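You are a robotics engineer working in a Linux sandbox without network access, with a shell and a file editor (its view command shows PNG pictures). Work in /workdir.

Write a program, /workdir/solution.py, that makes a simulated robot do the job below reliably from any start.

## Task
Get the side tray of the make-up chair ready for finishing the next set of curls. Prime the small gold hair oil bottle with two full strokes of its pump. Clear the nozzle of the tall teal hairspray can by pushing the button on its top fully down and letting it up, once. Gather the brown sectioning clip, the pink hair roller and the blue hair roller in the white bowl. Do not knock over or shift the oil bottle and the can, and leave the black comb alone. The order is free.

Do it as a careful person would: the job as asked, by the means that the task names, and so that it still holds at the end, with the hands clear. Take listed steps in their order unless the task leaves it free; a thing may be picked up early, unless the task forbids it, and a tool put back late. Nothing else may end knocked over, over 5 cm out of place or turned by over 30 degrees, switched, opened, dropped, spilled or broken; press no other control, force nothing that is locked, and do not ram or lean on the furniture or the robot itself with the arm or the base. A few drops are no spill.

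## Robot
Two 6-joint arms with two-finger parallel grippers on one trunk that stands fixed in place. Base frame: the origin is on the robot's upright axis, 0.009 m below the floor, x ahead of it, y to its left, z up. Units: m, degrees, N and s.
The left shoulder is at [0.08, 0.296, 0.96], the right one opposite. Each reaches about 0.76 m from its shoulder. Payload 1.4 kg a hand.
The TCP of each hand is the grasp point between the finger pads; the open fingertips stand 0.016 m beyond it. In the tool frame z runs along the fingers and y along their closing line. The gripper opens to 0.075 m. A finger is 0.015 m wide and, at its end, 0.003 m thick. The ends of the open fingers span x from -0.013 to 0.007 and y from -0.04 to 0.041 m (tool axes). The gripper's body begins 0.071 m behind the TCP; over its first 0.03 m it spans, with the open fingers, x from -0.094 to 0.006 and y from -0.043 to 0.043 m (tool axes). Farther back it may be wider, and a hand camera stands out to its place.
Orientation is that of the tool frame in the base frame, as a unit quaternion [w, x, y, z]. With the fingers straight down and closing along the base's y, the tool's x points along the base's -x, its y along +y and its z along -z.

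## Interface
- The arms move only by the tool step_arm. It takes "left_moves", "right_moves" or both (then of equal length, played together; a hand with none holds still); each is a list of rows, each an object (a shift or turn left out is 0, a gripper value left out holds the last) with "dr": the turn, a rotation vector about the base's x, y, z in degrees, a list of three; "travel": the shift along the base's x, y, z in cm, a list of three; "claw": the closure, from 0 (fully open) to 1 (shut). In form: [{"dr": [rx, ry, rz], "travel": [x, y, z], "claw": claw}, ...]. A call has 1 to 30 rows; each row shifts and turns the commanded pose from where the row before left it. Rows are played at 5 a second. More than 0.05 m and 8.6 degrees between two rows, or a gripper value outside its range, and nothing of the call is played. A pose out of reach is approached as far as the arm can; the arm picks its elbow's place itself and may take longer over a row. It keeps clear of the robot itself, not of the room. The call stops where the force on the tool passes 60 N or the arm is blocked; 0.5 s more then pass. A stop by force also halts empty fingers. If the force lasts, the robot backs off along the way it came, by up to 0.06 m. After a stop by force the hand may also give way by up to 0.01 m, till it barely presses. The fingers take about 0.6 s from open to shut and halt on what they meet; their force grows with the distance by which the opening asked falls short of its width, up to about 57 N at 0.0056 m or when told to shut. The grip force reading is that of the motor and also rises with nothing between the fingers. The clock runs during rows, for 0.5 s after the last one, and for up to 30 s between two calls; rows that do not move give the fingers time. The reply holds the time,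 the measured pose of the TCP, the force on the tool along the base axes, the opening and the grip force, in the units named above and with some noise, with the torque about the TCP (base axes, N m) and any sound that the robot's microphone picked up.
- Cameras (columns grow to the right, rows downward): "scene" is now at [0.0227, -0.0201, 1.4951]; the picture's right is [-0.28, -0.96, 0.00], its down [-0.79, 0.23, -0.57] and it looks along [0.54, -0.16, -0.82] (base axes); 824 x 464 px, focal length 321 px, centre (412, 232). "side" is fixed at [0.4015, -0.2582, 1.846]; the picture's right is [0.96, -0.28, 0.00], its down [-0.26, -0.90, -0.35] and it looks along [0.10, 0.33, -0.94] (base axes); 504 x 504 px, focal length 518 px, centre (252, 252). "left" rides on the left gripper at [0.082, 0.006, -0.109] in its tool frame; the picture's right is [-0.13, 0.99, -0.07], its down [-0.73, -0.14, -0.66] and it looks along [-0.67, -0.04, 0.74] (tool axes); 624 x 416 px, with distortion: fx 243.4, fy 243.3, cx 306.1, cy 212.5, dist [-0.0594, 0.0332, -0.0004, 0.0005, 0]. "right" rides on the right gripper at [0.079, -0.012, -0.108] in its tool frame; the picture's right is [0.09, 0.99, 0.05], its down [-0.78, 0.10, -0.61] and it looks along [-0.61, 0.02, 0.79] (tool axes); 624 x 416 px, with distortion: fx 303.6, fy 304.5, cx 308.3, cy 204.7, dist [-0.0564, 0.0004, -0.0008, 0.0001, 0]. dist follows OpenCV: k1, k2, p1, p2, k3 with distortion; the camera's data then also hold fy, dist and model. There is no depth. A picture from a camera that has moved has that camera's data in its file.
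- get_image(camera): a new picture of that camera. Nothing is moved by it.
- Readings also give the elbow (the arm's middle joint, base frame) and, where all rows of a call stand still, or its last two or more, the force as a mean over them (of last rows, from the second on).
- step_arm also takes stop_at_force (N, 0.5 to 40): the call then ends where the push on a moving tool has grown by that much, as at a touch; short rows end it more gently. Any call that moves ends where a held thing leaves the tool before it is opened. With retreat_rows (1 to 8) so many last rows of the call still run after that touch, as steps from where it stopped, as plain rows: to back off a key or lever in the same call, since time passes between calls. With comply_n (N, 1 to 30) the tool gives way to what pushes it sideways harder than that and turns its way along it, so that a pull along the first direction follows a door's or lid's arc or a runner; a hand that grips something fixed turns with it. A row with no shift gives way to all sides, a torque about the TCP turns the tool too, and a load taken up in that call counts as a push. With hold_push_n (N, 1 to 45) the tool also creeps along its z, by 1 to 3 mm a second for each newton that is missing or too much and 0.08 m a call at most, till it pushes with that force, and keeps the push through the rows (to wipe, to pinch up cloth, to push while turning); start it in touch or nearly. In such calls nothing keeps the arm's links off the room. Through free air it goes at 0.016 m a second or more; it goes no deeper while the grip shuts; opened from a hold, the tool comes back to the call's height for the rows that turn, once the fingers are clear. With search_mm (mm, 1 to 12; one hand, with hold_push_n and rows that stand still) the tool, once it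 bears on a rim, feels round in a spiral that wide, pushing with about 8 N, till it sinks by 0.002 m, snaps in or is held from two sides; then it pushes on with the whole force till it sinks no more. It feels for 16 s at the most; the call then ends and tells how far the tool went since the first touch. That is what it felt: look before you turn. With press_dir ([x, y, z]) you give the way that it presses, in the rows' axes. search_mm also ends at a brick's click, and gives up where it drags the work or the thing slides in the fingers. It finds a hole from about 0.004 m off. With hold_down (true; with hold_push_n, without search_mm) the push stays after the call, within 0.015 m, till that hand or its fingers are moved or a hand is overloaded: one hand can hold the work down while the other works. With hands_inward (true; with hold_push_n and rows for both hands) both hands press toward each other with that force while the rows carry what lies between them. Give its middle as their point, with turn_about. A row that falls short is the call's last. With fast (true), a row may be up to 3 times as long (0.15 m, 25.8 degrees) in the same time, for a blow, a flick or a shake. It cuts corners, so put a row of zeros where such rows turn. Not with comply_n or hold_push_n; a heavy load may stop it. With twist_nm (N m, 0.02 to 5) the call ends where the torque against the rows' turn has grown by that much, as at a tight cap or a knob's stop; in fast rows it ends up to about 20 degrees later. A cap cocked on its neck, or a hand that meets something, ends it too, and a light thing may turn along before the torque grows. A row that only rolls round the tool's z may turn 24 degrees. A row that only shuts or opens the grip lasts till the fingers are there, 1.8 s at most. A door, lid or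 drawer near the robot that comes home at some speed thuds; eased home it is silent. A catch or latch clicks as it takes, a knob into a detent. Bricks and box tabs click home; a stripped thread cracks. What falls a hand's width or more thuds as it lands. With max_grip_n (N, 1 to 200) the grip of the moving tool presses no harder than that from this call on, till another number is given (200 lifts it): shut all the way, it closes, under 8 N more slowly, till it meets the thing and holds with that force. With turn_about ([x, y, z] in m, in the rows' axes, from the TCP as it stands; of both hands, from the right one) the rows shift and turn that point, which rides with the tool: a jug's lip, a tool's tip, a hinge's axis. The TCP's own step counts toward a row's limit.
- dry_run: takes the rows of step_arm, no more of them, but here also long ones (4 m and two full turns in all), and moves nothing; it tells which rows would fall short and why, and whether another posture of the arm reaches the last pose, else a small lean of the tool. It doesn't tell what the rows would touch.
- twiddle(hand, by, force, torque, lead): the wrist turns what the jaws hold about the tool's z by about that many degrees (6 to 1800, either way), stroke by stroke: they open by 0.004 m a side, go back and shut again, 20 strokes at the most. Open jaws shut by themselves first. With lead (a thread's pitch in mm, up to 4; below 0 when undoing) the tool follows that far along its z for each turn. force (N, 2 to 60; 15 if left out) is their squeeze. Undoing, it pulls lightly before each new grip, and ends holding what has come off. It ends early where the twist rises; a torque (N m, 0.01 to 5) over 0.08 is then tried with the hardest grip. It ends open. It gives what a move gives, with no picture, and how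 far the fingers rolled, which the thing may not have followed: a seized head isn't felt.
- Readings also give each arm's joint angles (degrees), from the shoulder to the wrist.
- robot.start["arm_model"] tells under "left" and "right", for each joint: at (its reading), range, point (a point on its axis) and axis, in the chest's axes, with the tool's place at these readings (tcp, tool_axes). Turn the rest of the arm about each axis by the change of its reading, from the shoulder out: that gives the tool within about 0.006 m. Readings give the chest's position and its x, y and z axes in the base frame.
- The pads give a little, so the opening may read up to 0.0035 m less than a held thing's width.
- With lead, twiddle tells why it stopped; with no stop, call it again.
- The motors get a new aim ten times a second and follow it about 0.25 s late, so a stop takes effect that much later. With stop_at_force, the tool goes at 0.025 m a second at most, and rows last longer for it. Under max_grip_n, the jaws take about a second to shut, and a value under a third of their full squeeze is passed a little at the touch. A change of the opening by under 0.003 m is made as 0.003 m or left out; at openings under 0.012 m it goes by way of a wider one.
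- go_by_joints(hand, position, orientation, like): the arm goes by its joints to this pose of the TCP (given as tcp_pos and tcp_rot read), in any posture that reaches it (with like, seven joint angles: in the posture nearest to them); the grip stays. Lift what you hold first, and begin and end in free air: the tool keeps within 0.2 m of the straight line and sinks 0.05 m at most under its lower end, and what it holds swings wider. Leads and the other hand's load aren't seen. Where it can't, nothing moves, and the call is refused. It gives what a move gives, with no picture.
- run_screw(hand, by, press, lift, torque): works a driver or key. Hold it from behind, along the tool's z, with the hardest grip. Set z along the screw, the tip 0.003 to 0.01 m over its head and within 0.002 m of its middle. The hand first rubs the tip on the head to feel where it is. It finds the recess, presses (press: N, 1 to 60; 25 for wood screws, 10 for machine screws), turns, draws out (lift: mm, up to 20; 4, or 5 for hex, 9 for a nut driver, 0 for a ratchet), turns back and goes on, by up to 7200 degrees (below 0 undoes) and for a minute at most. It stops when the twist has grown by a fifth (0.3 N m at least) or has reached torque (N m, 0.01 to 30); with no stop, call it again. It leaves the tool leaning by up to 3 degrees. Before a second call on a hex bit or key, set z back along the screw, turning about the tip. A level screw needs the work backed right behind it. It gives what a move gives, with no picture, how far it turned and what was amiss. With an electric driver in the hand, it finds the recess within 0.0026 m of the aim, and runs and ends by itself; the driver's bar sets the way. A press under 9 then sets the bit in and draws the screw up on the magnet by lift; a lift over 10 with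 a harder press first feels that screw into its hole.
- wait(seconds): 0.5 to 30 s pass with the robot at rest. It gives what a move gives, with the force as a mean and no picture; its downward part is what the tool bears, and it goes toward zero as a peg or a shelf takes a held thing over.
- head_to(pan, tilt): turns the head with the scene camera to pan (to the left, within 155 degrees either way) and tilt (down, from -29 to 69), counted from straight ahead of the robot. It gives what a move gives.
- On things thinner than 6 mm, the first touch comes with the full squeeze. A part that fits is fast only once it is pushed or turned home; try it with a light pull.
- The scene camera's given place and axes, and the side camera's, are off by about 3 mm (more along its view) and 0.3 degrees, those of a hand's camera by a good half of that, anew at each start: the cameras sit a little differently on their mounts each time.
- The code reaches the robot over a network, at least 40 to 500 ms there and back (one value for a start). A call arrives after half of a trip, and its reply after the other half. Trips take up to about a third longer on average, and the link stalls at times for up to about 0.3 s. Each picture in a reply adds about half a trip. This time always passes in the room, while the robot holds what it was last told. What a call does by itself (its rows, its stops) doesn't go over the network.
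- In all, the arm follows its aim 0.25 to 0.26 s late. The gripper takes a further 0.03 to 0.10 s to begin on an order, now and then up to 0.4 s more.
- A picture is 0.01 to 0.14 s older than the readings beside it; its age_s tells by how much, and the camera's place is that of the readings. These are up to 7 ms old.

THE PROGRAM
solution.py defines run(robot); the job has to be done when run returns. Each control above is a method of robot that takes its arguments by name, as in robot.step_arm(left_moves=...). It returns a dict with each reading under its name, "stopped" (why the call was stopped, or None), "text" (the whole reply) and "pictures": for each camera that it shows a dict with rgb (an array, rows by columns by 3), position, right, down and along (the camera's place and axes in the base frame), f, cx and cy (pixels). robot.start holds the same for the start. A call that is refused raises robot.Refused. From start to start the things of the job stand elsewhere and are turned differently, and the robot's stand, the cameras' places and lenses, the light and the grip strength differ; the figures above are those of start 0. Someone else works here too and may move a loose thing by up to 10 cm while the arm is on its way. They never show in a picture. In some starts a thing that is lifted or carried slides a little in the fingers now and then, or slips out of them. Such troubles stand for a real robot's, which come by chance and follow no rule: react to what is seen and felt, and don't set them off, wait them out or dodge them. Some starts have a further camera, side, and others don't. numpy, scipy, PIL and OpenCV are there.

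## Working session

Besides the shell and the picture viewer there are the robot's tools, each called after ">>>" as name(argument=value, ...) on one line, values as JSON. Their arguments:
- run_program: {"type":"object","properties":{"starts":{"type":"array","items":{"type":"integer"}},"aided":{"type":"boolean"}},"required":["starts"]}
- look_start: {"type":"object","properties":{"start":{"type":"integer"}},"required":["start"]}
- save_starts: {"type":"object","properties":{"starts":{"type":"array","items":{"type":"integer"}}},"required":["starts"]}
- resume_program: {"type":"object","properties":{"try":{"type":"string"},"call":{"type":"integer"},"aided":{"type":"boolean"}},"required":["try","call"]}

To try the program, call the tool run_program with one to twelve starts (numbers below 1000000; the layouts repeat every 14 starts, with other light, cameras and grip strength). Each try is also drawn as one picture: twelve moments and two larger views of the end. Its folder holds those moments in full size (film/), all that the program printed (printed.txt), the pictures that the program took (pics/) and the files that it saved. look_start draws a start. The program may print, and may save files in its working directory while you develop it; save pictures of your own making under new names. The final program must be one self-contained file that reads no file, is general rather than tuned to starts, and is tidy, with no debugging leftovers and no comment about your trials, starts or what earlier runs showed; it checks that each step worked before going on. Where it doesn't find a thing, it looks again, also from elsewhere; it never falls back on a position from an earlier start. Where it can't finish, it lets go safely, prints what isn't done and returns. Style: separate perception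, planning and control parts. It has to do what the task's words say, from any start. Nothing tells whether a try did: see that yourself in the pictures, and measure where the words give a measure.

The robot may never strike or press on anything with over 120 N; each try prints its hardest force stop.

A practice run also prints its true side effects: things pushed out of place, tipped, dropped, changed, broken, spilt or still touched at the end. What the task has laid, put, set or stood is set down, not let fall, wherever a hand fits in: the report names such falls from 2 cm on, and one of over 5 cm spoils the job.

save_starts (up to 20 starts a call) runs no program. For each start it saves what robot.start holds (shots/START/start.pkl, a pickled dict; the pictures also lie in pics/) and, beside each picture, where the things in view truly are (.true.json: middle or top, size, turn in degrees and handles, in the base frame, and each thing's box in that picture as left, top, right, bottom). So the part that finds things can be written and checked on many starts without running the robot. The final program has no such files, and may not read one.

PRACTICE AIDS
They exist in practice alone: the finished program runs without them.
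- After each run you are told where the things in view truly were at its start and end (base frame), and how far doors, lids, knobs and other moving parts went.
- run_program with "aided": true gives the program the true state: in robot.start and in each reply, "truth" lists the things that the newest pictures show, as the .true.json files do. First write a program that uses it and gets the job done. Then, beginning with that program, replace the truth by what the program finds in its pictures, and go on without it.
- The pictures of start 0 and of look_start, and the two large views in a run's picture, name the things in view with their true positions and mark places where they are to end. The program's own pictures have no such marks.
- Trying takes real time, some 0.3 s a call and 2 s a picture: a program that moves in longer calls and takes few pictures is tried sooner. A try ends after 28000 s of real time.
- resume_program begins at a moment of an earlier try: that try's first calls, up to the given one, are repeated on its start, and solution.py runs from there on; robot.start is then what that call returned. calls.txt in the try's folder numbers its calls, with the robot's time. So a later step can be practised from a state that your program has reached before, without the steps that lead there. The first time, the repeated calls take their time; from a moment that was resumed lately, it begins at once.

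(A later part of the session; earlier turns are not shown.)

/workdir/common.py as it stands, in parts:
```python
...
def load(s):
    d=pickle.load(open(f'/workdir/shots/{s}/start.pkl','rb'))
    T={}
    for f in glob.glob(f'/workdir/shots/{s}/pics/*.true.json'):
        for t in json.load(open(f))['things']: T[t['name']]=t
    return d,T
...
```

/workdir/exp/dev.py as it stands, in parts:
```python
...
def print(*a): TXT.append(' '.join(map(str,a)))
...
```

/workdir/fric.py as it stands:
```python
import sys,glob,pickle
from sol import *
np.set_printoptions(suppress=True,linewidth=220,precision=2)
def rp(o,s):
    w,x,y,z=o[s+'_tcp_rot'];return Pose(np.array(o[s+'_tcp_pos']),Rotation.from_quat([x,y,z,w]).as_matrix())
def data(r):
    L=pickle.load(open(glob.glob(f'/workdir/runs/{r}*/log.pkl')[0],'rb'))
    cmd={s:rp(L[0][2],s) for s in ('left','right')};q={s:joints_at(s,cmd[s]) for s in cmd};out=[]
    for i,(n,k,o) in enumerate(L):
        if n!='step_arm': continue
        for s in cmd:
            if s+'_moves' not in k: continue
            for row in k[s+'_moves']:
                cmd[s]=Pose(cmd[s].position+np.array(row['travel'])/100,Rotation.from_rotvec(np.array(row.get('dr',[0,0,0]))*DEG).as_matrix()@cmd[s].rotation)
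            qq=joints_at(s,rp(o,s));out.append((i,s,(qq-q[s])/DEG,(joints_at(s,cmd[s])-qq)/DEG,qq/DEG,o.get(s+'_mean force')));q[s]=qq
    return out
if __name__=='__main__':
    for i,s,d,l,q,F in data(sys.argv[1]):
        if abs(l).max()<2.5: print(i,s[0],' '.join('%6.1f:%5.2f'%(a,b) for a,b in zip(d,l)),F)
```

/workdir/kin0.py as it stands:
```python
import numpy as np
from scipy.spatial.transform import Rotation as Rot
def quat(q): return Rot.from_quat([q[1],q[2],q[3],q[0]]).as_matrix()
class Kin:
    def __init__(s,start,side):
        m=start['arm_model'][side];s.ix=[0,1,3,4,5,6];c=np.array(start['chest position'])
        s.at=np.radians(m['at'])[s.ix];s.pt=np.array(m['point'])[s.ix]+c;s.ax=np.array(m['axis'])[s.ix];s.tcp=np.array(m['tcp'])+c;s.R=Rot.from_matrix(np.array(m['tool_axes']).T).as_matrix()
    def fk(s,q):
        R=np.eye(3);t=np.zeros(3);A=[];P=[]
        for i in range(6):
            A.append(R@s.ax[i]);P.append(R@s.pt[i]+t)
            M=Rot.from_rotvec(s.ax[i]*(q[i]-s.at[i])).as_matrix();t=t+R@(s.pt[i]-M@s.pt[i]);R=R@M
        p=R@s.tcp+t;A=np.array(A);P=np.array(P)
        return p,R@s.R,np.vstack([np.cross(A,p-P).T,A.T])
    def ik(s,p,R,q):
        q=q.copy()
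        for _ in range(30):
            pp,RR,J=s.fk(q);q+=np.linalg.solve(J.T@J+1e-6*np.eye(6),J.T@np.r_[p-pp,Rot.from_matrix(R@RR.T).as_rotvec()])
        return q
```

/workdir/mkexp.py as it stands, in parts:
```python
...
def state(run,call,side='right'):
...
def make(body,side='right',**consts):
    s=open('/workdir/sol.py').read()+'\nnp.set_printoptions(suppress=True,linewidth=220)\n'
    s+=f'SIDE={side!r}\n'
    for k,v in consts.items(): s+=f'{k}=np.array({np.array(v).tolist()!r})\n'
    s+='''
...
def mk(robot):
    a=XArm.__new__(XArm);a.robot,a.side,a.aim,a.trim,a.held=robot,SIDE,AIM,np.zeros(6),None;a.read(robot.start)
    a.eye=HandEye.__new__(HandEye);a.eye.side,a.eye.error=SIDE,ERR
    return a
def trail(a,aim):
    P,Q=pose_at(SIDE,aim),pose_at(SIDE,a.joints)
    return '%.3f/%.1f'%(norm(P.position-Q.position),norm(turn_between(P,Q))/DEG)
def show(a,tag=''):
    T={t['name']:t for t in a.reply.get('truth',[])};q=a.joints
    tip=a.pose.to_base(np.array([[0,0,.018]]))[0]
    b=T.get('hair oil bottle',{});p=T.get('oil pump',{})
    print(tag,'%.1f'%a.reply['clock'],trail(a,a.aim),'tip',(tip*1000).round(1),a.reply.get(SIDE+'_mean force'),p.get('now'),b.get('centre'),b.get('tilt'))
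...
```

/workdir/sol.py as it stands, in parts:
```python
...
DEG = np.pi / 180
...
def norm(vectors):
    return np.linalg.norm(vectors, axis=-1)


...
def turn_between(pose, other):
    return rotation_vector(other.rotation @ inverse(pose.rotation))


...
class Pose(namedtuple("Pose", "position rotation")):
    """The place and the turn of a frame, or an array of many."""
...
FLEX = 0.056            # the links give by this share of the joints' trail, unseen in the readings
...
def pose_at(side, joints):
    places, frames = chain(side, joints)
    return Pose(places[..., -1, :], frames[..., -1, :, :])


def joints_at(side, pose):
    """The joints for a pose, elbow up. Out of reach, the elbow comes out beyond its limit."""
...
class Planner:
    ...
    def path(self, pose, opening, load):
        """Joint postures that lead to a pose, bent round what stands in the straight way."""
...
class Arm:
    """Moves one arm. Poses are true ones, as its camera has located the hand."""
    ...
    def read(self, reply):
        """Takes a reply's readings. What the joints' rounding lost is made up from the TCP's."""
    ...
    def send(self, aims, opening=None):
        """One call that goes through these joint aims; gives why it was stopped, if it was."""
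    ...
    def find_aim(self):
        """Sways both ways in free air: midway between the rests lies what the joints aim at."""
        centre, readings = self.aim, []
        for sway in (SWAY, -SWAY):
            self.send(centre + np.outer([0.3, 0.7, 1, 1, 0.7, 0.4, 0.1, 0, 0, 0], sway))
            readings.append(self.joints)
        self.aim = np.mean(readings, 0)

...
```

```bash
cd /workdir && cat > t40.py <<'E'
import sys,pickle,glob,os
from sol import *
np.set_printoptions(suppress=True,linewidth=220)
rows=[]
for f in sorted(glob.glob('runs/*/log.pkl')):
    run=f.split('/')[1]
    try:L=pickle.load(open(f,'rb'))
    except Exception as e: continue
    side='right'
    try:
        a=Arm.__new__(Arm);a.side=side;a.read(L[0][2]);cmd=pose_at(side,a.joints)
    except Exception as e: continue
    if L[0][2]['clock']>0.5: continue
    for i,(n,k,o) in enumerate(L):
        if n=='go_by_joints': break
        if n=='step_arm' and side+'_moves' in k:
            prev=a.joints
            for row in k[side+'_moves']:
                cmd=Pose(cmd.position+np.array(row.get('travel',[0,0,0]))/100,Rotation.from_rotvec(np.array(row.get('dr',[0,0,0]))*DEG).as_matrix()@cmd.rotation)
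            a.read(o)
            if 'out of reach' in o['text']: print(run,i,'OUT OF REACH',[l for l in o['text'].split('\n') if 'out of reach' in l][0][50:150]);break
            q=prev if o['stopped'] else a.joints
            p=pose_at(side,q);d=cmd.position-p.position
            if norm(d)>0.15 or o['stopped']:
                rows.append((run,i,bool(o['stopped']),round(norm(d),3),round(norm(turn_between(p,cmd))/DEG,1),((joints_at(side,cmd)-q)/DEG).round(1),o.get('right_mean force'),(o['stopped'] or '')[:18],len(k[side+'_moves'])))
            if o['stopped']: break
pickle.dump(rows,open('trail.pkl','wb'))
for r in sorted(rows,key=lambda r:-r[4]):
    if r[2] or r[4]>32 or r[3]>0.2: print(*r)
E
OMP_NUM_THREADS=1 python t40.py | cut -c1-200 | head -90
```

```text
028_start38 36 OUT OF REACH arm can: row 3 (row 3: joint 4 at its end (1 is at the shoulder); short by 0.009 m and 3.0 degrees)
010_start10 29 True 0.239 44.7 [ 0.1  8.3  6.8 29.7  0.1 -0. ] None stopped in row 1 ( 1
007_start10 47 True 0.201 40.2 [ 0.  10.9  8.2 21.1  0.2 -0.2] [0.09, -0.08, 28.01] stopped in row 4 ( 4
006_start10 59 True 0.216 40.1 [ 0.   7.2  5.9 27.1  0.   0.1] [1.09, -0.2, 17.42] stopped in row 4 ( 4
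008_start10 22 True 0.215 39.9 [ 0.   7.2  5.9 26.8  0.   0.1] [2.08, 0.11, 18.12] stopped in row 6 ( 6
019_start0 27 True 0.256 38.9 [-0.  13.4  7.7 18.9 15.7 -6.7] [4.38, 0.25, 28.39] stopped in row 10  10
019_start2 35 True 0.25 38.9 [-0.  11.8  6.8 22.1 -8.2  5.3] [1.8, 1.24, 23.13] stopped in row 11  11
010_start10 26 False 0.208 38.4 [ 0.1  7.1  5.8 25.5  0.1 -0. ] None  1
006_start10 57 False 0.206 38.1 [ 0.   6.8  5.6 25.7  0.   0.1] [1.55, 0.06, 17.8]  4
007_start10 45 False 0.189 37.5 [ 0.  10.1  7.7 19.7  0.1 -0.2] [-0.25, -0.05, 26.03]  4
015_start3 28 False 0.188 37.3 [-0.1 14.1  8.5 14.4 -4.2  0.1] [-2.12, -0.81, 37.22]  5
006_start10 55 False 0.199 36.6 [ 0.1  6.8  5.3 24.5  0.2  0.2] [0.12, 0.3, 17.19]  4
014_start10 65 False 0.179 36.2 [-0.  11.5  7.8 16.9  2.3 -0. ] [0.95, 0.37, 29.21]  4
015_start0 20 False 0.206 36.1 [-0.1  9.9  6.6 19.6  0.1 -0.2] [1.29, 0.37, 21.23]  6
015_start3 55 False 0.181 36.0 [ 0.  13.4  8.6 13.7 -4.6  0.1] [-1.77, -1.11, 35.16]  4
028_start29 24 False 0.201 35.2 [-0.  11.7  6.  14.6 17.6 -5.1] [-4.44, 1.05, 25.73]  8
028_start29 51 False 0.201 35.1 [ 0.1 11.3  6.6 14.2 17.6 -5. ] [2.03, -0.65, 27.37]  8
007_start10 43 False 0.177 35.0 [ 0.1  9.4  7.1 18.5  0.1 -0.2] [0.88, 0.21, 24.41]  4
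028_start36 28 True 0.185 35.0 [ 0.1 15.1  8.6  8.6 13.6 -2.8] [2.02, 0.17, 41.62] stopped in row 6 ( 6
015_start0 59 False 0.195 34.9 [ 0.  10.1  5.6 19.3  0.1  0. ] [-2.04, -0.17, 20.8]  6
006_start10 53 False 0.19 34.7 [ 0.   6.5  5.2 23.  -0.1  0.2] [0.09, 0.49, 15.73]  4
014_start10 30 False 0.172 34.6 [ 0.1 10.8  7.4 16.3  1.9  0.1] [1.31, 0.1, 27.56]  5
025_start1 50 False 0.21 34.6 [ 0.1 11.1  6.6 16.6 17.6 -6.6] [3.35, -0.79, 27.51]  9
028_start33 27 False 0.187 34.6 [-0.  14.2  7.7  9.7 14.  -2.8] [-2.08, -0.04, 36.19]  6
025_start1 29 False 0.209 34.3 [ 0.1 11.   6.9 16.  17.5 -6.3] [3.06, -0.21, 27.41]  9
028_start33 53 False 0.183 34.3 [-0.1 13.7  7.7  9.8 14.2 -2.9] [-4.59, -0.63, 34.42]  6
015_start3 26 False 0.17 33.5 [-0.  12.8  7.2 13.3 -3.7  0. ] [-1.48, -0.32, 33.59]  6
021_start1 30 False 0.212 33.3 [ 0.1 11.7  6.3 10.4 23.7 -6.5] [4.65, -0.87, 28.62]  9
006_start10 51 False 0.18 33.1 [-0.   6.2  4.6 22.3 -0.1  0.1] [0.75, -0.33, 15.41]  4
010_start10 23 False 0.182 33.1 [ 0.   6.3  5.  21.8  0.2 -0.1] None  1
021_start2 36 False 0.21 32.8 [ 0.1  9.5  5.7 19.1  7.3 -4.7] [0.61, -0.08, 19.9]  10
007_start10 41 False 0.166 32.5 [ 0.   8.8  6.4 17.3  0.1 -0.2] [-0.49, -0.09, 22.43]  4
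015_start3 53 False 0.165 32.4 [ 0.1 12.3  7.2 12.7 -4.1  0.3] [3.6, 0.94, 32.97]  6
021_start2 59 False 0.207 32.4 [ 0.1  9.4  5.6 18.8  7.1 -4.4] [1.21, 0.49, 19.59]  10
026_start16 49 False 0.21 32.4 [-0.   9.2  7.2 17.6  7.7 -4.7] [-1.71, 0.0, 20.14]  10
019_start4 30 True 0.188 32.3 [ 0.  11.5  5.6  2.1 29.3 -7.3] [1.23, 0.25, 33.6] stopped in row 7 ( 7
021_start7 32 False 0.189 32.3 [-0.2 15.9  8.7  3.4 16.3 -2.9] [-5.26, -1.02, 42.7]  6
025_start2 61 False 0.209 32.3 [ 0.   9.5  5.9 18.3  7.  -4.6] [-1.71, -0.08, 19.34]  10
015_start7 34 False 0.173 32.2 [-0.3 14.9  8.5  8.2  4.8 -1.3] [0.18, 0.88, 41.58]  5
021_start1 64 False 0.206 31.9 [ 0.2 11.   6.9  9.7 22.5 -6.5] [3.59, -0.05, 27.62]  9
025_start2 39 False 0.207 31.9 [ 0.   9.1  6.4 17.7  7.2 -4.5] [-4.69, -0.85, 19.5]  10
026_start2 26 False 0.204 31.6 [ 0.1  9.1  6.2 17.9  7.4 -4.7] [-0.89, 0.48, 19.51]  10
026_start2 39 False 0.202 31.4 [ 0.1  8.7  6.8 17.4  7.7 -4.6] [3.95, 1.32, 18.97]  10
009_start10 19 True 0.171 31.0 [ 0.   6.   4.7 20.3  0.1  0. ] None stopped in row 7 ( 22
011_start10 15 True 0.153 27.6 [ 0.1  5.4  4.2 18.  -0.1  0.1] None stopped in row 6 ( 19
025_start2 63 True 0.156 23.7 [ 0.   7.1  4.4 13.4  5.1 -3.4] None stopped in row 6 ( 11
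```

```bash
cd /workdir && cat > t41.py <<'E'
import sys,pickle,glob,os,re
from sol import *
np.set_printoptions(suppress=True,linewidth=220)
rows=pickle.load(open('trail.pkl','rb'))
out=[]
for r in rows:
    if not (r[2] or r[4]>32): continue
    run=r[0];f=f'runs/{run}/dev.txt'
    if not os.path.exists(f): f=f'runs/{run}/printed.txt'
    errs=[(int(m[1]),np.array(m[2].split(),float)) for m in re.finditer(r'#(\d+) look r[^\[]*err \[([^\]]*)\]',open(f).read())]
    src=run
    if not errs:
        for g in sorted(glob.glob('runs/*_'+run.split('_')[1]+'/*.txt')):
            e=[(0,np.array(m[2].split(),float)) for m in re.finditer(r'#(\d+) look r[^\[]*err \[([^\]]*)\]',open(g).read())]
            if e: errs=e[:4];src=g
    errs=[e for i,e in errs if i<r[1]]
    if not errs: continue
    L=pickle.load(open(f'runs/{run}/log.pkl','rb'))
    a=Arm.__new__(Arm);a.side='right'
    j=r[1]-(1 if r[2] else 0)
    while 'right_tcp_pos' not in L[j][2]: j-=1
    a.read(L[j][2]);lag=r[5]*DEG
    cmd=pose_at('right',a.joints+lag);tr=pose_at('right',a.joints-FLEX*lag+errs[-1][:6]*DEG)
    out.append((round(norm(turn_between(tr,cmd))/DEG,1),round(norm(tr.position-cmd.position),3),r[2],r[4],r[3],run,r[1],errs[-1][:6],src!=run))
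for o in sorted(out,key=lambda o:-o[0])[:32]: print(*o)
E
OMP_NUM_THREADS=1 python t41.py | cut -c1-200
```

```text
49.9 0.265 True 44.7 0.239 010_start10 29 [ 0.  -1.7  1.1 -2.   1.1 -0.4] True
45.1 0.241 True 40.1 0.216 006_start10 59 [ 0.  -1.7  1.1 -2.   1.1 -0.4] True
45.1 0.224 True 40.2 0.201 007_start10 47 [ 0.  -1.7  1.1 -2.   1.1 -0.4] True
44.8 0.238 True 39.9 0.215 008_start10 22 [ 0.  -1.7  1.1 -2.   1.1 -0.4] True
44.6 0.27 True 38.9 0.25 019_start2 35 [ 0.4 -1.7  3.6 -5.  -0.9  1.6] False
43.2 0.231 False 38.4 0.208 010_start10 26 [ 0.  -1.7  1.1 -2.   1.1 -0.4] True
42.9 0.229 False 38.1 0.206 006_start10 57 [ 0.  -1.7  1.1 -2.   1.1 -0.4] True
42.6 0.275 True 38.9 0.256 019_start0 27 [-0.7 -1.   0.7 -0.4 -0.8 -1.4] False
42.2 0.211 False 37.5 0.189 007_start10 45 [ 0.  -1.7  1.1 -2.   1.1 -0.4] True
41.6 0.207 False 36.2 0.179 014_start10 65 [ 0.3 -1.8  0.6 -2.1  0.8 -0.3] False
41.3 0.222 False 36.6 0.199 006_start10 55 [ 0.  -1.7  1.1 -2.   1.1 -0.4] True
41.3 0.209 False 37.3 0.188 015_start3 28 [ 0.  -0.5 -0.5 -0.6 -0.2  2. ] False
40.0 0.201 False 36.0 0.181 015_start3 55 [-0.1 -0.5 -0.5 -0.6 -0.2  2. ] False
39.9 0.199 False 34.6 0.172 014_start10 30 [ 0.2 -1.9  0.8 -2.3  0.9 -0.3] False
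39.6 0.199 False 35.0 0.177 007_start10 43 [ 0.  -1.7  1.1 -2.   1.1 -0.4] True
39.3 0.213 False 34.7 0.19 006_start10 53 [ 0.  -1.7  1.1 -2.   1.1 -0.4] True
38.6 0.206 True 35.0 0.185 028_start36 28 [ 0.6 -1.  -0.2 -1.1  2.   1.8] False
38.3 0.221 False 36.1 0.206 015_start0 20 [-0.2 -1.2  1.   0.  -0.1 -0.6] False
38.0 0.228 False 32.8 0.21 021_start2 36 [-0.  -1.6  4.2 -6.1 -1.3  0.7] False
37.7 0.225 False 32.4 0.207 021_start2 59 [ 0.1 -1.5  4.  -6.1 -1.4  0.7] False
37.6 0.203 False 33.1 0.18 006_start10 51 [ 0.  -1.7  1.1 -2.   1.1 -0.4] True
37.6 0.204 False 33.1 0.182 010_start10 23 [ 0.  -1.7  1.1 -2.   1.1 -0.4] True
37.5 0.212 False 34.9 0.195 015_start0 59 [-0.3 -1.   0.5  0.  -0.1 -0.4] False
37.5 0.191 False 33.5 0.17 015_start3 26 [ 0.1 -0.5 -0.6 -0.6 -0.2  2.1] False
37.5 0.227 False 32.3 0.209 025_start2 61 [ 0.1 -1.7  4.5 -6.5 -1.3  0.7] False
37.4 0.231 False 32.4 0.21 026_start16 49 [ 0.1 -2.8  5.5 -6.  -1.   0.6] False
37.1 0.22 False 35.1 0.201 028_start29 51 [-1.1 -1.6  1.   0.3 -0.8  3.1] False
37.0 0.221 False 35.2 0.201 028_start29 24 [-1.  -1.5  0.7  0.6 -0.7  3.1] False
36.9 0.187 False 32.5 0.166 007_start10 41 [ 0.  -1.7  1.1 -2.   1.1 -0.4] True
36.3 0.184 False 32.4 0.165 015_start3 53 [-0.2 -0.5 -0.5 -0.6 -0.1  2.1] False
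36.2 0.199 False 34.6 0.187 028_start33 27 [-0.3  1.  -2.6  1.9 -0.2 -0.9] False
35.7 0.195 False 34.3 0.183 028_start33 53 [-0.2  1.1 -2.8  2.1  0.1 -0.7] False
```

```bash
cd /workdir && grep -E "push (3[6-9]|4[0-9]|5[0-9])" runs/*/dev.txt runs/01*/printed.txt | sed -E 's/ +/ /g; s/runs.//; s/.dev.txt//' | cut -c1-170 | head -50; grep -n "PUMP\b\|BUTTON\b" src/10_shapes.py; grep -n -B2 -A22 "class Plunger" src/10_shapes.py
```

```text
015_start3: #28 push 39.1/39.1 F [-2.12, -0.81, 37.22] lag [-0.1 14.1 8.5 14.4 -4.2 0.1] [(0.007, [0.562, -0.164, 0.892])]
015_start3: #55 push 38.9/38.9 F [-1.77, -1.11, 35.16] lag [ 0. 13.4 8.6 13.7 -4.6 0.1] [(0.007, [0.562, -0.164, 0.892])]
015_start7: #32 push 42.0/52.6 F [2.54, 1.94, 38.96] lag [-0.3 13.5 7.9 7.4 4.4 -1.2] [(0.007, [0.513, -0.096, 0.9])]
015_start7: #34 push 46.0/52.6 F [0.18, 0.88, 41.58] lag [-0.3 15. 8.4 8.3 4.8 -1.3] [(0.007, [0.513, -0.096, 0.9])]
015_start7: #71 push 42.0/53.2 F [-3.08, -0.99, 37.09] lag [ 0.1 13.5 8.4 6.6 4.5 -1. ] [(0.007, [0.513, -0.095, 0.9])]
015_start7: #73 push 46.0/53.2 F [-0.12, 0.8, 42.88] lag [-0. 15.2 8.5 7.9 4.9 -1.2] [(0.007, [0.513, -0.095, 0.9])]
021_start1: #32 push 37.4*1.00/28.6 F [-0.1, 1.76, 25.34] lag [ 0.1 10.6 6.1 9.9 22.9 -6.1] [(0.0037, [0.657, -0.281, 0.913])]
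021_start1: #66 push 38.4*1.00/28.6 F [-1.07, 1.8, 25.0] lag [ 0.1 10.5 5.5 10.5 22. -6.3] [(0.0035, [0.656, -0.28, 0.913])]
021_start2: #38 push 36.9*0.38/18.8 F [-1.96, 0.2, 18.26] lag [ 0.1 7.1 7.7 16.5 7.4 -4.6] [(0.0014, [0.706, -0.055, 0.908])]
021_start2: #61 push 36.8*0.42/18.8 F [-3.55, -0.15, 17.8] lag [ 0. 8.2 6.7 17. 6.8 -4.4] [(0.0013, [0.706, -0.056, 0.908])]
021_start7: #30 push 39.4/48.4 F [5.15, 1.71, 40.74] lag [-0.1 13.5 7.9 2.7 13.9 -2.5] [(0.007, [0.513, -0.094, 0.9])]
021_start7: #32 push 46.0/48.4 F [-5.26, -1.02, 42.7] lag [-0.2 15.9 8.7 3.4 16.3 -2.9] [(0.007, [0.513, -0.094, 0.9])]
021_start7: #59 push 39.4/49.4 F [-2.51, -0.66, 37.31] lag [-0.1 13.3 7.3 1.7 14. -2.4] [(0.007, [0.513, -0.094, 0.9])]
021_start7: #61 push 46.0/49.4 F [-2.0, 0.12, 43.93] lag [-0.1 15.5 8.7 1.9 16.4 -2.9] [(0.007, [0.513, -0.094, 0.9])]
025_start1: #31 push 39.5*39.50/27,46 F [-0.26, 0.83, 23.62] lag [ 0.1 9.7 5. 14. 14.3 -5.4] [(0.0029, [0.657, -0.281, 0.914])]
025_start1: #52 push 39.1*39.08/28,46 F [-1.49, 0.02, 23.28] lag [ 0.1 9.4 5.4 12.9 14. -5.1] [(0.0027, [0.657, -0.28, 0.914])]
025_start2: #41 push 39.9*34.69/19,29 F [-1.89, -0.84, 15.69] lag [ 0.1 6.1 6. 13.8 6.4 -3.5] [(0.0005, [0.707, -0.055, 0.909])]
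025_start2: #138 push 40.6*32.48/18,28 F [-1.86, -1.0, 14.37] lag [-0.1 6.1 4.5 14.3 -4.8 3.2] [(0.0003, [0.722, -0.049, 0.909])]
026_start2: #28 push 40.7*34.23/19,31 F [-3.56, -0.79, 13.3] lag [ 0.1 6.2 4.7 12. 5.6 -2.9] [(-0.0, [0.706, -0.055, 0.909])]
026_start2: #41 push 40.6*34.28/19,31 F [2.26, 0.62, 13.42] lag [ 0.1 6.6 3.4 13.6 5.5 -3. ] [(0.0, [0.706, -0.056, 0.909])]
028_start33: #27 push 38.9/39,78 F [-2.08, -0.04, 36.19] lag [-0. 14.2 7.7 9.7 14. -2.8] [(0.007, [0.537, -0.06, 0.898])]
028_start33: #29 push 42.9*42.90/39,78 F [-0.09, -0.21, 29.51] lag [ 0. 11.2 5.7 7.4 10.8 -2.1] [(0.0049, [0.537, -0.06, 0.9])]
028_start33: #53 push 39.1/39,77 F [-4.59, -0.63, 34.42] lag [-0.1 13.7 7.7 9.8 14.2 -2.9] [(0.0068, [0.536, -0.06, 0.898])]
028_start33: #55 push 43.1*43.05/39,77 F [-1.21, -0.26, 28.26] lag [-0.2 10.7 5.9 7.3 10.7 -2.2] [(0.0044, [0.536, -0.06, 0.9])]
028_start34: #30 push 39.4/51,73 F [-4.98, 1.62, 35.41] lag [ 0. 12.5 7. 1.3 15.1 -3. ] [(0.007, [0.54, -0.339, 0.904])]
028_start34: #32 push 46.0/51,73 F [-3.96, 1.43, 42.44] lag [ 0.1 14.9 7.9 1.7 17.7 -3.5] [(0.007, [0.54, -0.339, 0.904])]
028_start34: #59 push 39.4/51,73 F [3.72, -0.98, 37.27] lag [ 0.1 12.4 6.9 1.5 15. -3. ] [(0.007, [0.54, -0.339, 0.904])]
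028_start34: #61 push 46.0/51,73 F [0.44, 0.17, 43.23] lag [ 0.1 14.5 8.3 1.6 17.5 -3.6] [(0.007, [0.54, -0.339, 0.904])]
028_start36: #158 push 36.7/44,81 F [1.15, -0.34, 39.09] lag [-0. 11.4 8.1 4.7 11.5 -2.5] [(0.007, [0.57, -0.348, 0.906])]
028_start38: #40 push 45.2*45.19/35,74 F [2.35, 0.27, 20.18] lag [ 0.2 13.6 -3.7 16.2 5.4 -1.5] [(0.0049, [0.591, -0.219, 0.911])]
199:PUMP = Plunger("oil pump", BOTTLE, top=0.140, stroke=0.007, strokes=2,
201:BUTTON = Plunger("hairspray button", CAN, top=0.2446, stroke=0.003, strokes=1,
182-
183-@dataclass(frozen=True)
184:class Plunger:
185-    """The part on top of a bottle or can that is pushed down."""
186-
187-    name: str
188-    kind: Kind
189-    top: float          # its height at rest
190-    stroke: float
191-    strokes: int        # how many the task asks for
192-    force_step: float   # N by which the push grows between two looks
193-    most_force: float
194-
195-    def top_of(self, thing):
196-        return thing.position + thing.scale * self.top * UP
197-
198-
199-PUMP = Plunger("oil pump", BOTTLE, top=0.140, stroke=0.007, strokes=2,
200-               force_step=7.0, most_force=46.0)
201-BUTTON = Plunger("hairspray button", CAN, top=0.2446, stroke=0.003, strokes=1,
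202-                 force_step=4.0, most_force=26.0)
203-
204-
205-@dataclass(frozen=True, eq=False)
206-class Thing:
```

```bash
cd /workdir && cat mkexp.py; ls exp; head -30 runs/028_start36/calls.txt | cut -c1-120 | tail -8
```

```text
import sys,pickle,glob
from fric import *
def state(run,call,side='right'):
    L=pickle.load(open(f'/workdir/runs/{run}/log.pkl','rb'))
    a=Arm.__new__(Arm);a.side=side;a.read(L[0][2]);cmd=pose_at(side,a.joints)
    for i,(n,k,o) in enumerate(L[:call+1]):
        if n=='step_arm' and side+'_moves' in k:
            for row in k[side+'_moves']:
                cmd=Pose(cmd.position+np.array(row['travel'])/100,Rotation.from_rotvec(np.array(row.get('dr',[0,0,0]))*DEG).as_matrix()@cmd.rotation)
    S=[s for s in pickle.load(open(f'/workdir/runs/{run}/states.pkl','rb')) if s[0]<=call+1 and s[3]['eye']['side']==side][-1][3]
    return dict(AIM=joints_at(side,cmd),ERR=S['eye']['error'])
def make(body,side='right',**consts):
    s=open('/workdir/sol.py').read()+'\nnp.set_printoptions(suppress=True,linewidth=220)\n'
    s+=f'SIDE={side!r}\n'
    for k,v in consts.items(): s+=f'{k}=np.array({np.array(v).tolist()!r})\n'
    s+='''
class XArm(Arm):
    def read(s,r): s.reply=r;super().read(r)
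def mk(robot):
    a=XArm.__new__(XArm);a.robot,a.side,a.aim,a.trim,a.held=robot,SIDE,AIM,np.zeros(6),None;a.read(robot.start)
    a.eye=HandEye.__new__(HandEye);a.eye.side,a.eye.error=SIDE,ERR
    return a
def trail(a,aim):
    P,Q=pose_at(SIDE,aim),pose_at(SIDE,a.joints)
    return '%.3f/%.1f'%(norm(P.position-Q.position),norm(turn_between(P,Q))/DEG)
def show(a,tag=''):
    T={t['name']:t for t in a.reply.get('truth',[])};q=a.joints
    tip=a.pose.to_base(np.array([[0,0,.018]]))[0]
    b=T.get('hair oil bottle',{});p=T.get('oil pump',{})
    print(tag,'%.1f'%a.reply['clock'],trail(a,a.aim),'tip',(tip*1000).round(1),a.reply.get(SIDE+'_mean force'),p.get('now'),b.get('centre'),b.get('tilt'))
'''+body
    open('/workdir/solution.py','w').write(s)
base.py
dev.py
e1.py
e2.py
e3.py
e4.py
e5.py
e6.py
e7.py
e8.py
e9.py
ja.py
src_v1
src_v2
23 45.6 s get_image
24 48.1 s step_arm
25 48.2 s get_image
26 50.7 s step_arm
27 50.8 s get_image
28 53.5 s step_arm
29 56.1 s step_arm
30 58.7 s step_arm
```

```bash
cd /workdir && cat > exp/e10.py <<'E'
import sys;sys.path.insert(0,'/workdir')
from mkexp import *
s=state('028_start36',26);s0=state('028_start36',24)
make('''
def run(robot):
    a=mk(robot);show(a)
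    per=(AIM-AIM0)/6.9
    for f in np.arange(1.5,16,1.5):
        goal=AIM+f*per;b=trail(a,goal)
        st=a.send(np.array([goal]*4));show(a,'%.1f %s'%(34.6+f,b))
        if st: print(st);break
''',AIM0=s0['AIM'],**s)
E
python exp/e10.py
```

```text
(no output)
```

>>> resume_program(try="028_start36", call=26, aided=true)

```text
start 36: the program ran to its end; ended at 58 s after 5 calls; force stops 0; side effects: hair oil pump was pressed out of turn; hair oil pump is still touched; hair oil pump was not taken as far as it goes; picture: runs/029_start36/film.png
truly, at the start (base frame, m): oil pump middle [0.577, -0.354, 0.904], slid to -0.0 (shut 0.0, open 0.007); teal hairspray button middle [0.611, -0.299, 1.01], slid to -0.0 (shut 0.0, open 0.003); sectioning clip middle [0.478, -0.097, 0.78], turned -26.0 degrees; tint bowl middle [0.504, -0.213, 0.804], turned 84.0 degrees; small hair roller middle [0.413, -0.145, 0.787], turned 84.0 degrees; medium hair roller middle [0.372, -0.076, 0.791], turned 84.0 degrees; brown clip jaw middle [0.474, -0.107, 0.78], turned to -0.0 degrees (shut 0.0, open 32.0); hair oil bottle middle [0.575, -0.355, 0.832], turned 114.0 degrees
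truly, at the end (base frame, m): oil pump middle [0.58, -0.351, 0.904], slid to -0.0 (shut 0.0, open 0.007); teal hairspray button middle [0.611, -0.299, 1.01], slid to -0.0 (shut 0.0, open 0.003); sectioning clip middle [0.478, -0.097, 0.78], turned -26.0 degrees; tint bowl middle [0.504, -0.213, 0.804], turned 84.0 degrees; small hair roller middle [0.413, -0.145, 0.787], turned 84.0 degrees; medium hair roller middle [0.372, -0.076, 0.791], turned 84.0 degrees; firm hold hairspray can middle [0.611, -0.299, 0.887], turned 56.0 degrees; hair oil bottle middle [0.578, -0.352, 0.833], turned 114.0 degrees; tail comb middle [0.581, -0.117, 0.775], turned 124.0 degrees; brown clip jaw middle [0.474, -0.107, 0.78], turned to -0.0 degrees (shut 0.0, open 32.0)
truly, parts that move: oil pump slides from 0 (shut) to 7 (open) mm: -0 at the start, -0 to 7 on the way, -0 at the end; teal hairspray button slides from 0 (shut) to 3 (open) mm: -0 at the start, -0 to -0 on the way, -0 at the end; brown clip jaw turns from 0 (shut) to 32 (open) degrees: -0 at the start, -0 to -0 on the way, -0 at the end
 50.7 0.155/28.6 tip [ 578.4 -351.1  910.5] [-7.03, 1.97, 31.06] 0.007 [0.575, -0.354, 0.832] 0
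36.1 0.161/30.0 52.1 0.161/30.0 tip [ 578.4 -351.2  910.6] [-5.44, 1.22, 33.28] 0.007 [0.575, -0.354, 0.832] 0
37.6 0.168/31.4 53.5 0.167/31.3 tip [ 578.4 -351.4  910.7] [1.26, 0.15, 37.59] 0.007 [0.575, -0.354, 0.832] 0
39.1 0.174/32.7 54.8 0.174/32.6 tip [ 578.5 -351.2  910.8] [-4.39, 0.79, 37.28] 0.007 [0.575, -0.354, 0.832] 0
40.6 0.180/34.0 56.2 0.180/34.0 tip [ 578.5 -351.5  910.7] [-2.43, 0.45, 39.87] 0.007 [0.575, -0.354, 0.832] 0
42.1 0.186/35.4 58.1 0.000/0.0 tip [ 584.1 -347.3  920.3] [1.16, -0.38, 42.03] -0.0 [0.579, -0.352, 0.833] 0
stopped in row 4 (right hand): the arm was blocked (hand on something outside); the commanded pose is now the measured one
```

```bash
cd /workdir && grep -l go_by_joints exp/*.py exp/src_v*/* *.py runs/*/calls.txt 2>/dev/null | head; cat > exp/e11.py <<'E'
import sys;sys.path.insert(0,'/workdir')
from mkexp import *
s=state('028_start36',26)
make('''
def go(a,q):
    p=pose_at(SIDE,q);t=a.reply['clock']
    like=np.insert(q/DEG+(0,0,0,0,90,0),2,0)
    r=a.robot.go_by_joints(hand=SIDE,position=p.position.tolist(),orientation=np.roll(Rotation.from_matrix(p.rotation).as_quat(),1).tolist(),like=like.tolist())
    a.read(r);a.aim=q;print('go',(q/DEG).round(1),'lag',((q-a.joints)/DEG).round(2),'dt',r['clock']-t,[l for l in r['text'].split('\\n') if not l.startswith(('left','right_','chest','head'))])
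def fa(a):
    for i in range(2):
        b=a.aim;a.find_aim();print('  find_aim',((a.aim-b)/DEG).round(2),((pose_at(a.side,a.aim).position-pose_at(a.side,b).position)*1000).round(1));a.aim=b
def run(robot):
    a=mk(robot);a.aim=a.joints;show(a)
    go(a,a.joints-np.array([0,5,0,0,0,0])*DEG);show(a);fa(a)
    go(a,a.joints);show(a);fa(a)
    go(a,np.array([0,27,90,60,0,0])*DEG);show(a);fa(a)
    go(a,np.array([0,30,90,55,0,0])*DEG);show(a);fa(a)
''',**s)
E
python exp/e11.py
```

```text
e17.py
t40.py
runs/020_start0/calls.txt
```

>>> resume_program(try="028_start36", call=28, aided=true)

```text
start 36: the program ran to its end; ended at 99 s after 20 calls; force stops 0; side effects: hair oil pump was pressed out of turn; hair oil pump was not taken as far as it goes; picture: runs/030_start36/film.png
truly, at the start (base frame, m): oil pump middle [0.577, -0.354, 0.904], slid to -0.0 (shut 0.0, open 0.007); teal hairspray button middle [0.611, -0.299, 1.01], slid to -0.0 (shut 0.0, open 0.003); sectioning clip middle [0.478, -0.097, 0.78], turned -26.0 degrees; tint bowl middle [0.504, -0.213, 0.804], turned 84.0 degrees; small hair roller middle [0.413, -0.145, 0.787], turned 84.0 degrees; medium hair roller middle [0.372, -0.076, 0.791], turned 84.0 degrees; brown clip jaw middle [0.474, -0.107, 0.78], turned to -0.0 degrees (shut 0.0, open 32.0); hair oil bottle middle [0.575, -0.355, 0.832], turned 114.0 degrees
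truly, at the end (base frame, m): teal hairspray button middle [0.611, -0.299, 1.01], slid to -0.0 (shut 0.0, open 0.003); sectioning clip middle [0.478, -0.097, 0.78], turned -26.0 degrees; tint bowl middle [0.504, -0.213, 0.804], turned 84.0 degrees; small hair roller middle [0.413, -0.145, 0.787], turned 84.0 degrees; medium hair roller middle [0.372, -0.076, 0.791], turned 84.0 degrees; hair oil bottle middle [0.578, -0.352, 0.832], turned 114.0 degrees; firm hold hairspray can middle [0.611, -0.299, 0.887], turned 56.0 degrees; brown clip jaw middle [0.474, -0.107, 0.78], turned to -0.0 degrees (shut 0.0, open 32.0); tail comb middle [0.581, -0.117, 0.775], turned 124.0 degrees
truly, parts that move: oil pump slides from 0 (shut) to 7 (open) mm: -0 at the start, -0 to 7 on the way, -0 at the end; teal hairspray button slides from 0 (shut) to 3 (open) mm: -0 at the start, -0 to -0 on the way, -0 at the end; brown clip jaw turns from 0 (shut) to 32 (open) degrees: -0 at the start, -0 to -0 on the way, -0 at the end
 53.5 0.000/0.0 tip [ 583.7 -347.2  920.3] [1.33, -0.12, 41.33] -0.0 [0.578, -0.352, 0.833] 0
go [-13.2  51.5  35.6  76.9 -10.8  63.4] lag [ 0.04 -1.83  0.59 -0.52 -0.03  0.07] dt 0.8999999999999986 ['clock: 54.4', 'stops so far: 1']
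 54.4 0.013/1.7 tip [ 584.7 -347.9  950. ] None -0.0 [0.578, -0.352, 0.832] 0
  find_aim [ 0.04 -0.29  0.64 -0.22  0.11  0.16] [-0.8  0.3 -0.6]
  find_aim [-0.01 -0.38  0.88 -0.32  0.15 -0.05] [-1.3 -0.2 -1.1]
go [-13.3  50.2  37.2  76.3 -10.8  63.1] lag [ 0.05  0.04 -0.02 -0.02  0.01  0.04] dt 0.7999999999999972 ['clock: 65.5', 'stops so far: 1']
 65.5 0.000/0.0 tip [ 583.  -348.4  968.1] None -0.0 [0.578, -0.352, 0.832] 0
  find_aim [-0.03 -0.34  1.06 -0.49  0.02  0.01] [-1.  -0.1 -2. ]
  find_aim [ 0.02 -0.15  0.48 -0.37  0.08  0.09] [ 0.2 -0.1 -0.9]
go [ 0. 27. 90. 60.  0.  0.] lag [ 0.02 -0.69  0.31 -0.01  0.23 -0.56] dt 1.2999999999999972 ['clock: 77.2', 'stops so far: 1']
 77.2 0.003/0.7 tip [ 422.  -298.9  882.3] None -0.0 [0.578, -0.352, 0.832] 0
  find_aim [ 0.02 -0.11  0.35 -0.26  0.05  0.02] [-0.6 -0.  -0.8]
  find_aim [ 0.02  0.14  0.05 -0.11 -0.06 -0.09] [ 0.   0.2 -1.1]
go [ 0. 30. 90. 55.  0.  0.] lag [-0.01  0.56 -0.1  -0.41  0.11 -0.12] dt 0.8000000000000114 ['clock: 88.4', 'stops so far: 1']
 88.4 0.004/0.2 tip [ 437.9 -299.3  869.1] None -0.0 [0.578, -0.352, 0.832] 0
  find_aim [ 0.    0.14  0.09 -0.05 -0.01  0.01] [-0.5  0.1 -1.2]
  find_aim [-0.02  0.11  0.09 -0.04  0.23  0.14] [-0.5 -0.7 -1. ]
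```

```bash
cd /workdir && cat t21.py | head -30; cat t14.py | head -30; cat common.py | head -30
```

```text
from t14 import *
for s in range(14):
  d,T=load(s);job=Job(R_(d));job.scene=sc=truescene(T);out=f'{s}'
  for PL in (PUMP,BUTTON):
    t=time.time();p=job.choose(lambda P:P.press(PL),ARM_BASES);q=joints_at(p.side,p.target)
    out+=f' | {p.side[0]} c{p.cost:.1f} t{np.arccos(-p.target.rotation[2,2])/DEG:.0f} F %.0f %.0f '%push_limits(p.side,q,p.contact)+str((q/DEG).round().astype(int).tolist())+' g%.0f %.1fs'%(job.planner(p.side).clearance(q[None],0.,ignored=[PL.kind])[0]*1000,time.time()-t)
  print(out)
from common import *
from sol import *
import time,sys
from kin0 import quat
np.set_printoptions(suppress=True,linewidth=220)
def truescene(T):
    O,R=traytrue(T);sc=Scene(Thing(TRAY,O,np.arctan2(R[1,0],R[0,0])))
    for k,n in {CAN:'teal hairspray button',BOTTLE:'hair oil bottle',BOWL:'tint bowl',BLUE_ROLLER:'medium hair roller',PINK_ROLLER:'small hair roller',CLIP:'sectioning clip'}.items():
        c=cliptrue(T)[0] if k is CLIP else T[n]['centre']
        sc.note(Thing(k,np.array([c[0],c[1],O[2]+k.lift]),T[n].get('yaw',0)*DEG if k in LOOSE else 0.))
    return sc
class R_:
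    def __init__(s,d): s.start=d
def one(s):
    d,T=load(s);job=Job(R_(d));job.scene=sc=truescene(T);out=[f'{s} mount '+str([((a.eye.mount.position-a.eye.given_mount.position)*1000).round(1) for a in job.arms.values()])]
    J={k:a.joints for k,a in job.arms.items()}
    def P(side): return Planner(sc,job.arms[side].eye,J[side],arm_rods(o:=('left' if side=='right' else 'right'),J[o]))
    def do(tag,f,ign=(),sides=J,load=NO_LOAD):
        t=time.time();p=min((f(P(k)) for k in sides),key=lambda p:p.cost);pl=P(p.side);q=pl.eye.joints_for(p.target);t1=time.time()
        try: path=pl.path(p.lookout,p.opening,load);g=pl.clearance(path,p.opening,load).min()
        except Trouble: g=-1
        J[p.side]=pl.eye.joints_for(p.lookout)
        out.append(f'{tag} {p.side[0]} c{p.cost:.1f} t{np.arccos(-p.target.rotation[2,2].clip(-1,1))/DEG:.0f} s{q[0]/DEG:.0f} r{q[5]/DEG:.0f} g{pl.clearance(q[None],p.opening,ignored=ign)[0]*1000:.0f}/{g*1000:.0f} {t1-t:.0f}+{time.time()-t1:.0f}s');return p
    for k in J: do('rest',lambda p:p.rest(.075),sides=[k])
    rest=dict(J)
    for k in J: do('over',lambda p:p.overview(sc.tray.to_base(-.06*EX[None])[0]),sides=[k]);J['left']=rest['left']
    for pl in (PUMP,BUTTON): do(pl.name[-4:],lambda p:p.press(pl),[pl.kind])
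    for k in LOOSE:
        J.update(rest)
        g=do(k.name[:4],lambda p:p.grasp(k),[k]);h=hold(sc.things.pop(k),g.target);J[g.side]=joints_at(g.side,g.target.shifted(.09*UP))
import pickle,json,glob,cv2,numpy as np
def load(s):
    d=pickle.load(open(f'/workdir/shots/{s}/start.pkl','rb'))
    T={}
    for f in glob.glob(f'/workdir/shots/{s}/pics/*.true.json'):
        for t in json.load(open(f))['things']: T[t['name']]=t
    return d,T
def proj(p,X):
    X=np.atleast_2d(np.array(X,float))-np.array(p['position'])
    x=X@np.array(p['right']);y=X@np.array(p['down']);z=X@np.array(p['along'])
    x=x/z;y=y/z
    if p.get('dist') is not None:
        k1,k2,p1,p2,k3=p['dist'];r=x*x+y*y;g=1+k1*r+k2*r*r+k3*r**3
        x,y=x*g+2*p1*x*y+p2*(r+2*x*x),y*g+p1*(r+2*y*y)+2*p2*x*y
    return np.stack([p['f']*x+p['cx'],p.get('fy',p['f'])*y+p['cy']],-1)
def grid(ims,n):
    ims=list(ims)
    while len(ims)%n: ims.append(np.zeros_like(ims[0]))
    return np.vstack([np.hstack(ims[i:i+n]) for i in range(0,len(ims),n)])
def crop(im,c,w,h,k):
    M=np.array([[k,0,-k*(c[0]-w/2)],[0,k,-k*(c[1]-h/2)]],float)
    return cv2.warpAffine(im,M,(int(w*k),int(h*k)),flags=cv2.INTER_CUBIC)
def trayframe(T):
    b=np.array(T['tint bowl']['centre']);c=np.array(T['teal hairspray button']['centre']);m=np.array(T['medium hair roller']['centre'])
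    o=np.array(T['hair oil bottle']['centre'])
    a=np.arctan2(*((c+o)/2-m)[1::-1])-np.radians(5.5)
    R=np.array([[np.cos(a),-np.sin(a),0],[np.sin(a),np.cos(a),0],[0,0,1]])
    return np.array([b[0],b[1],T['tint bowl']['foot_top_z'][0]]),R
def rect(p,O,R,z,ur,vr,res):
    u,v=np.meshgrid(np.arange(*ur,res),np.arange(vr[1],vr[0],-res))
```

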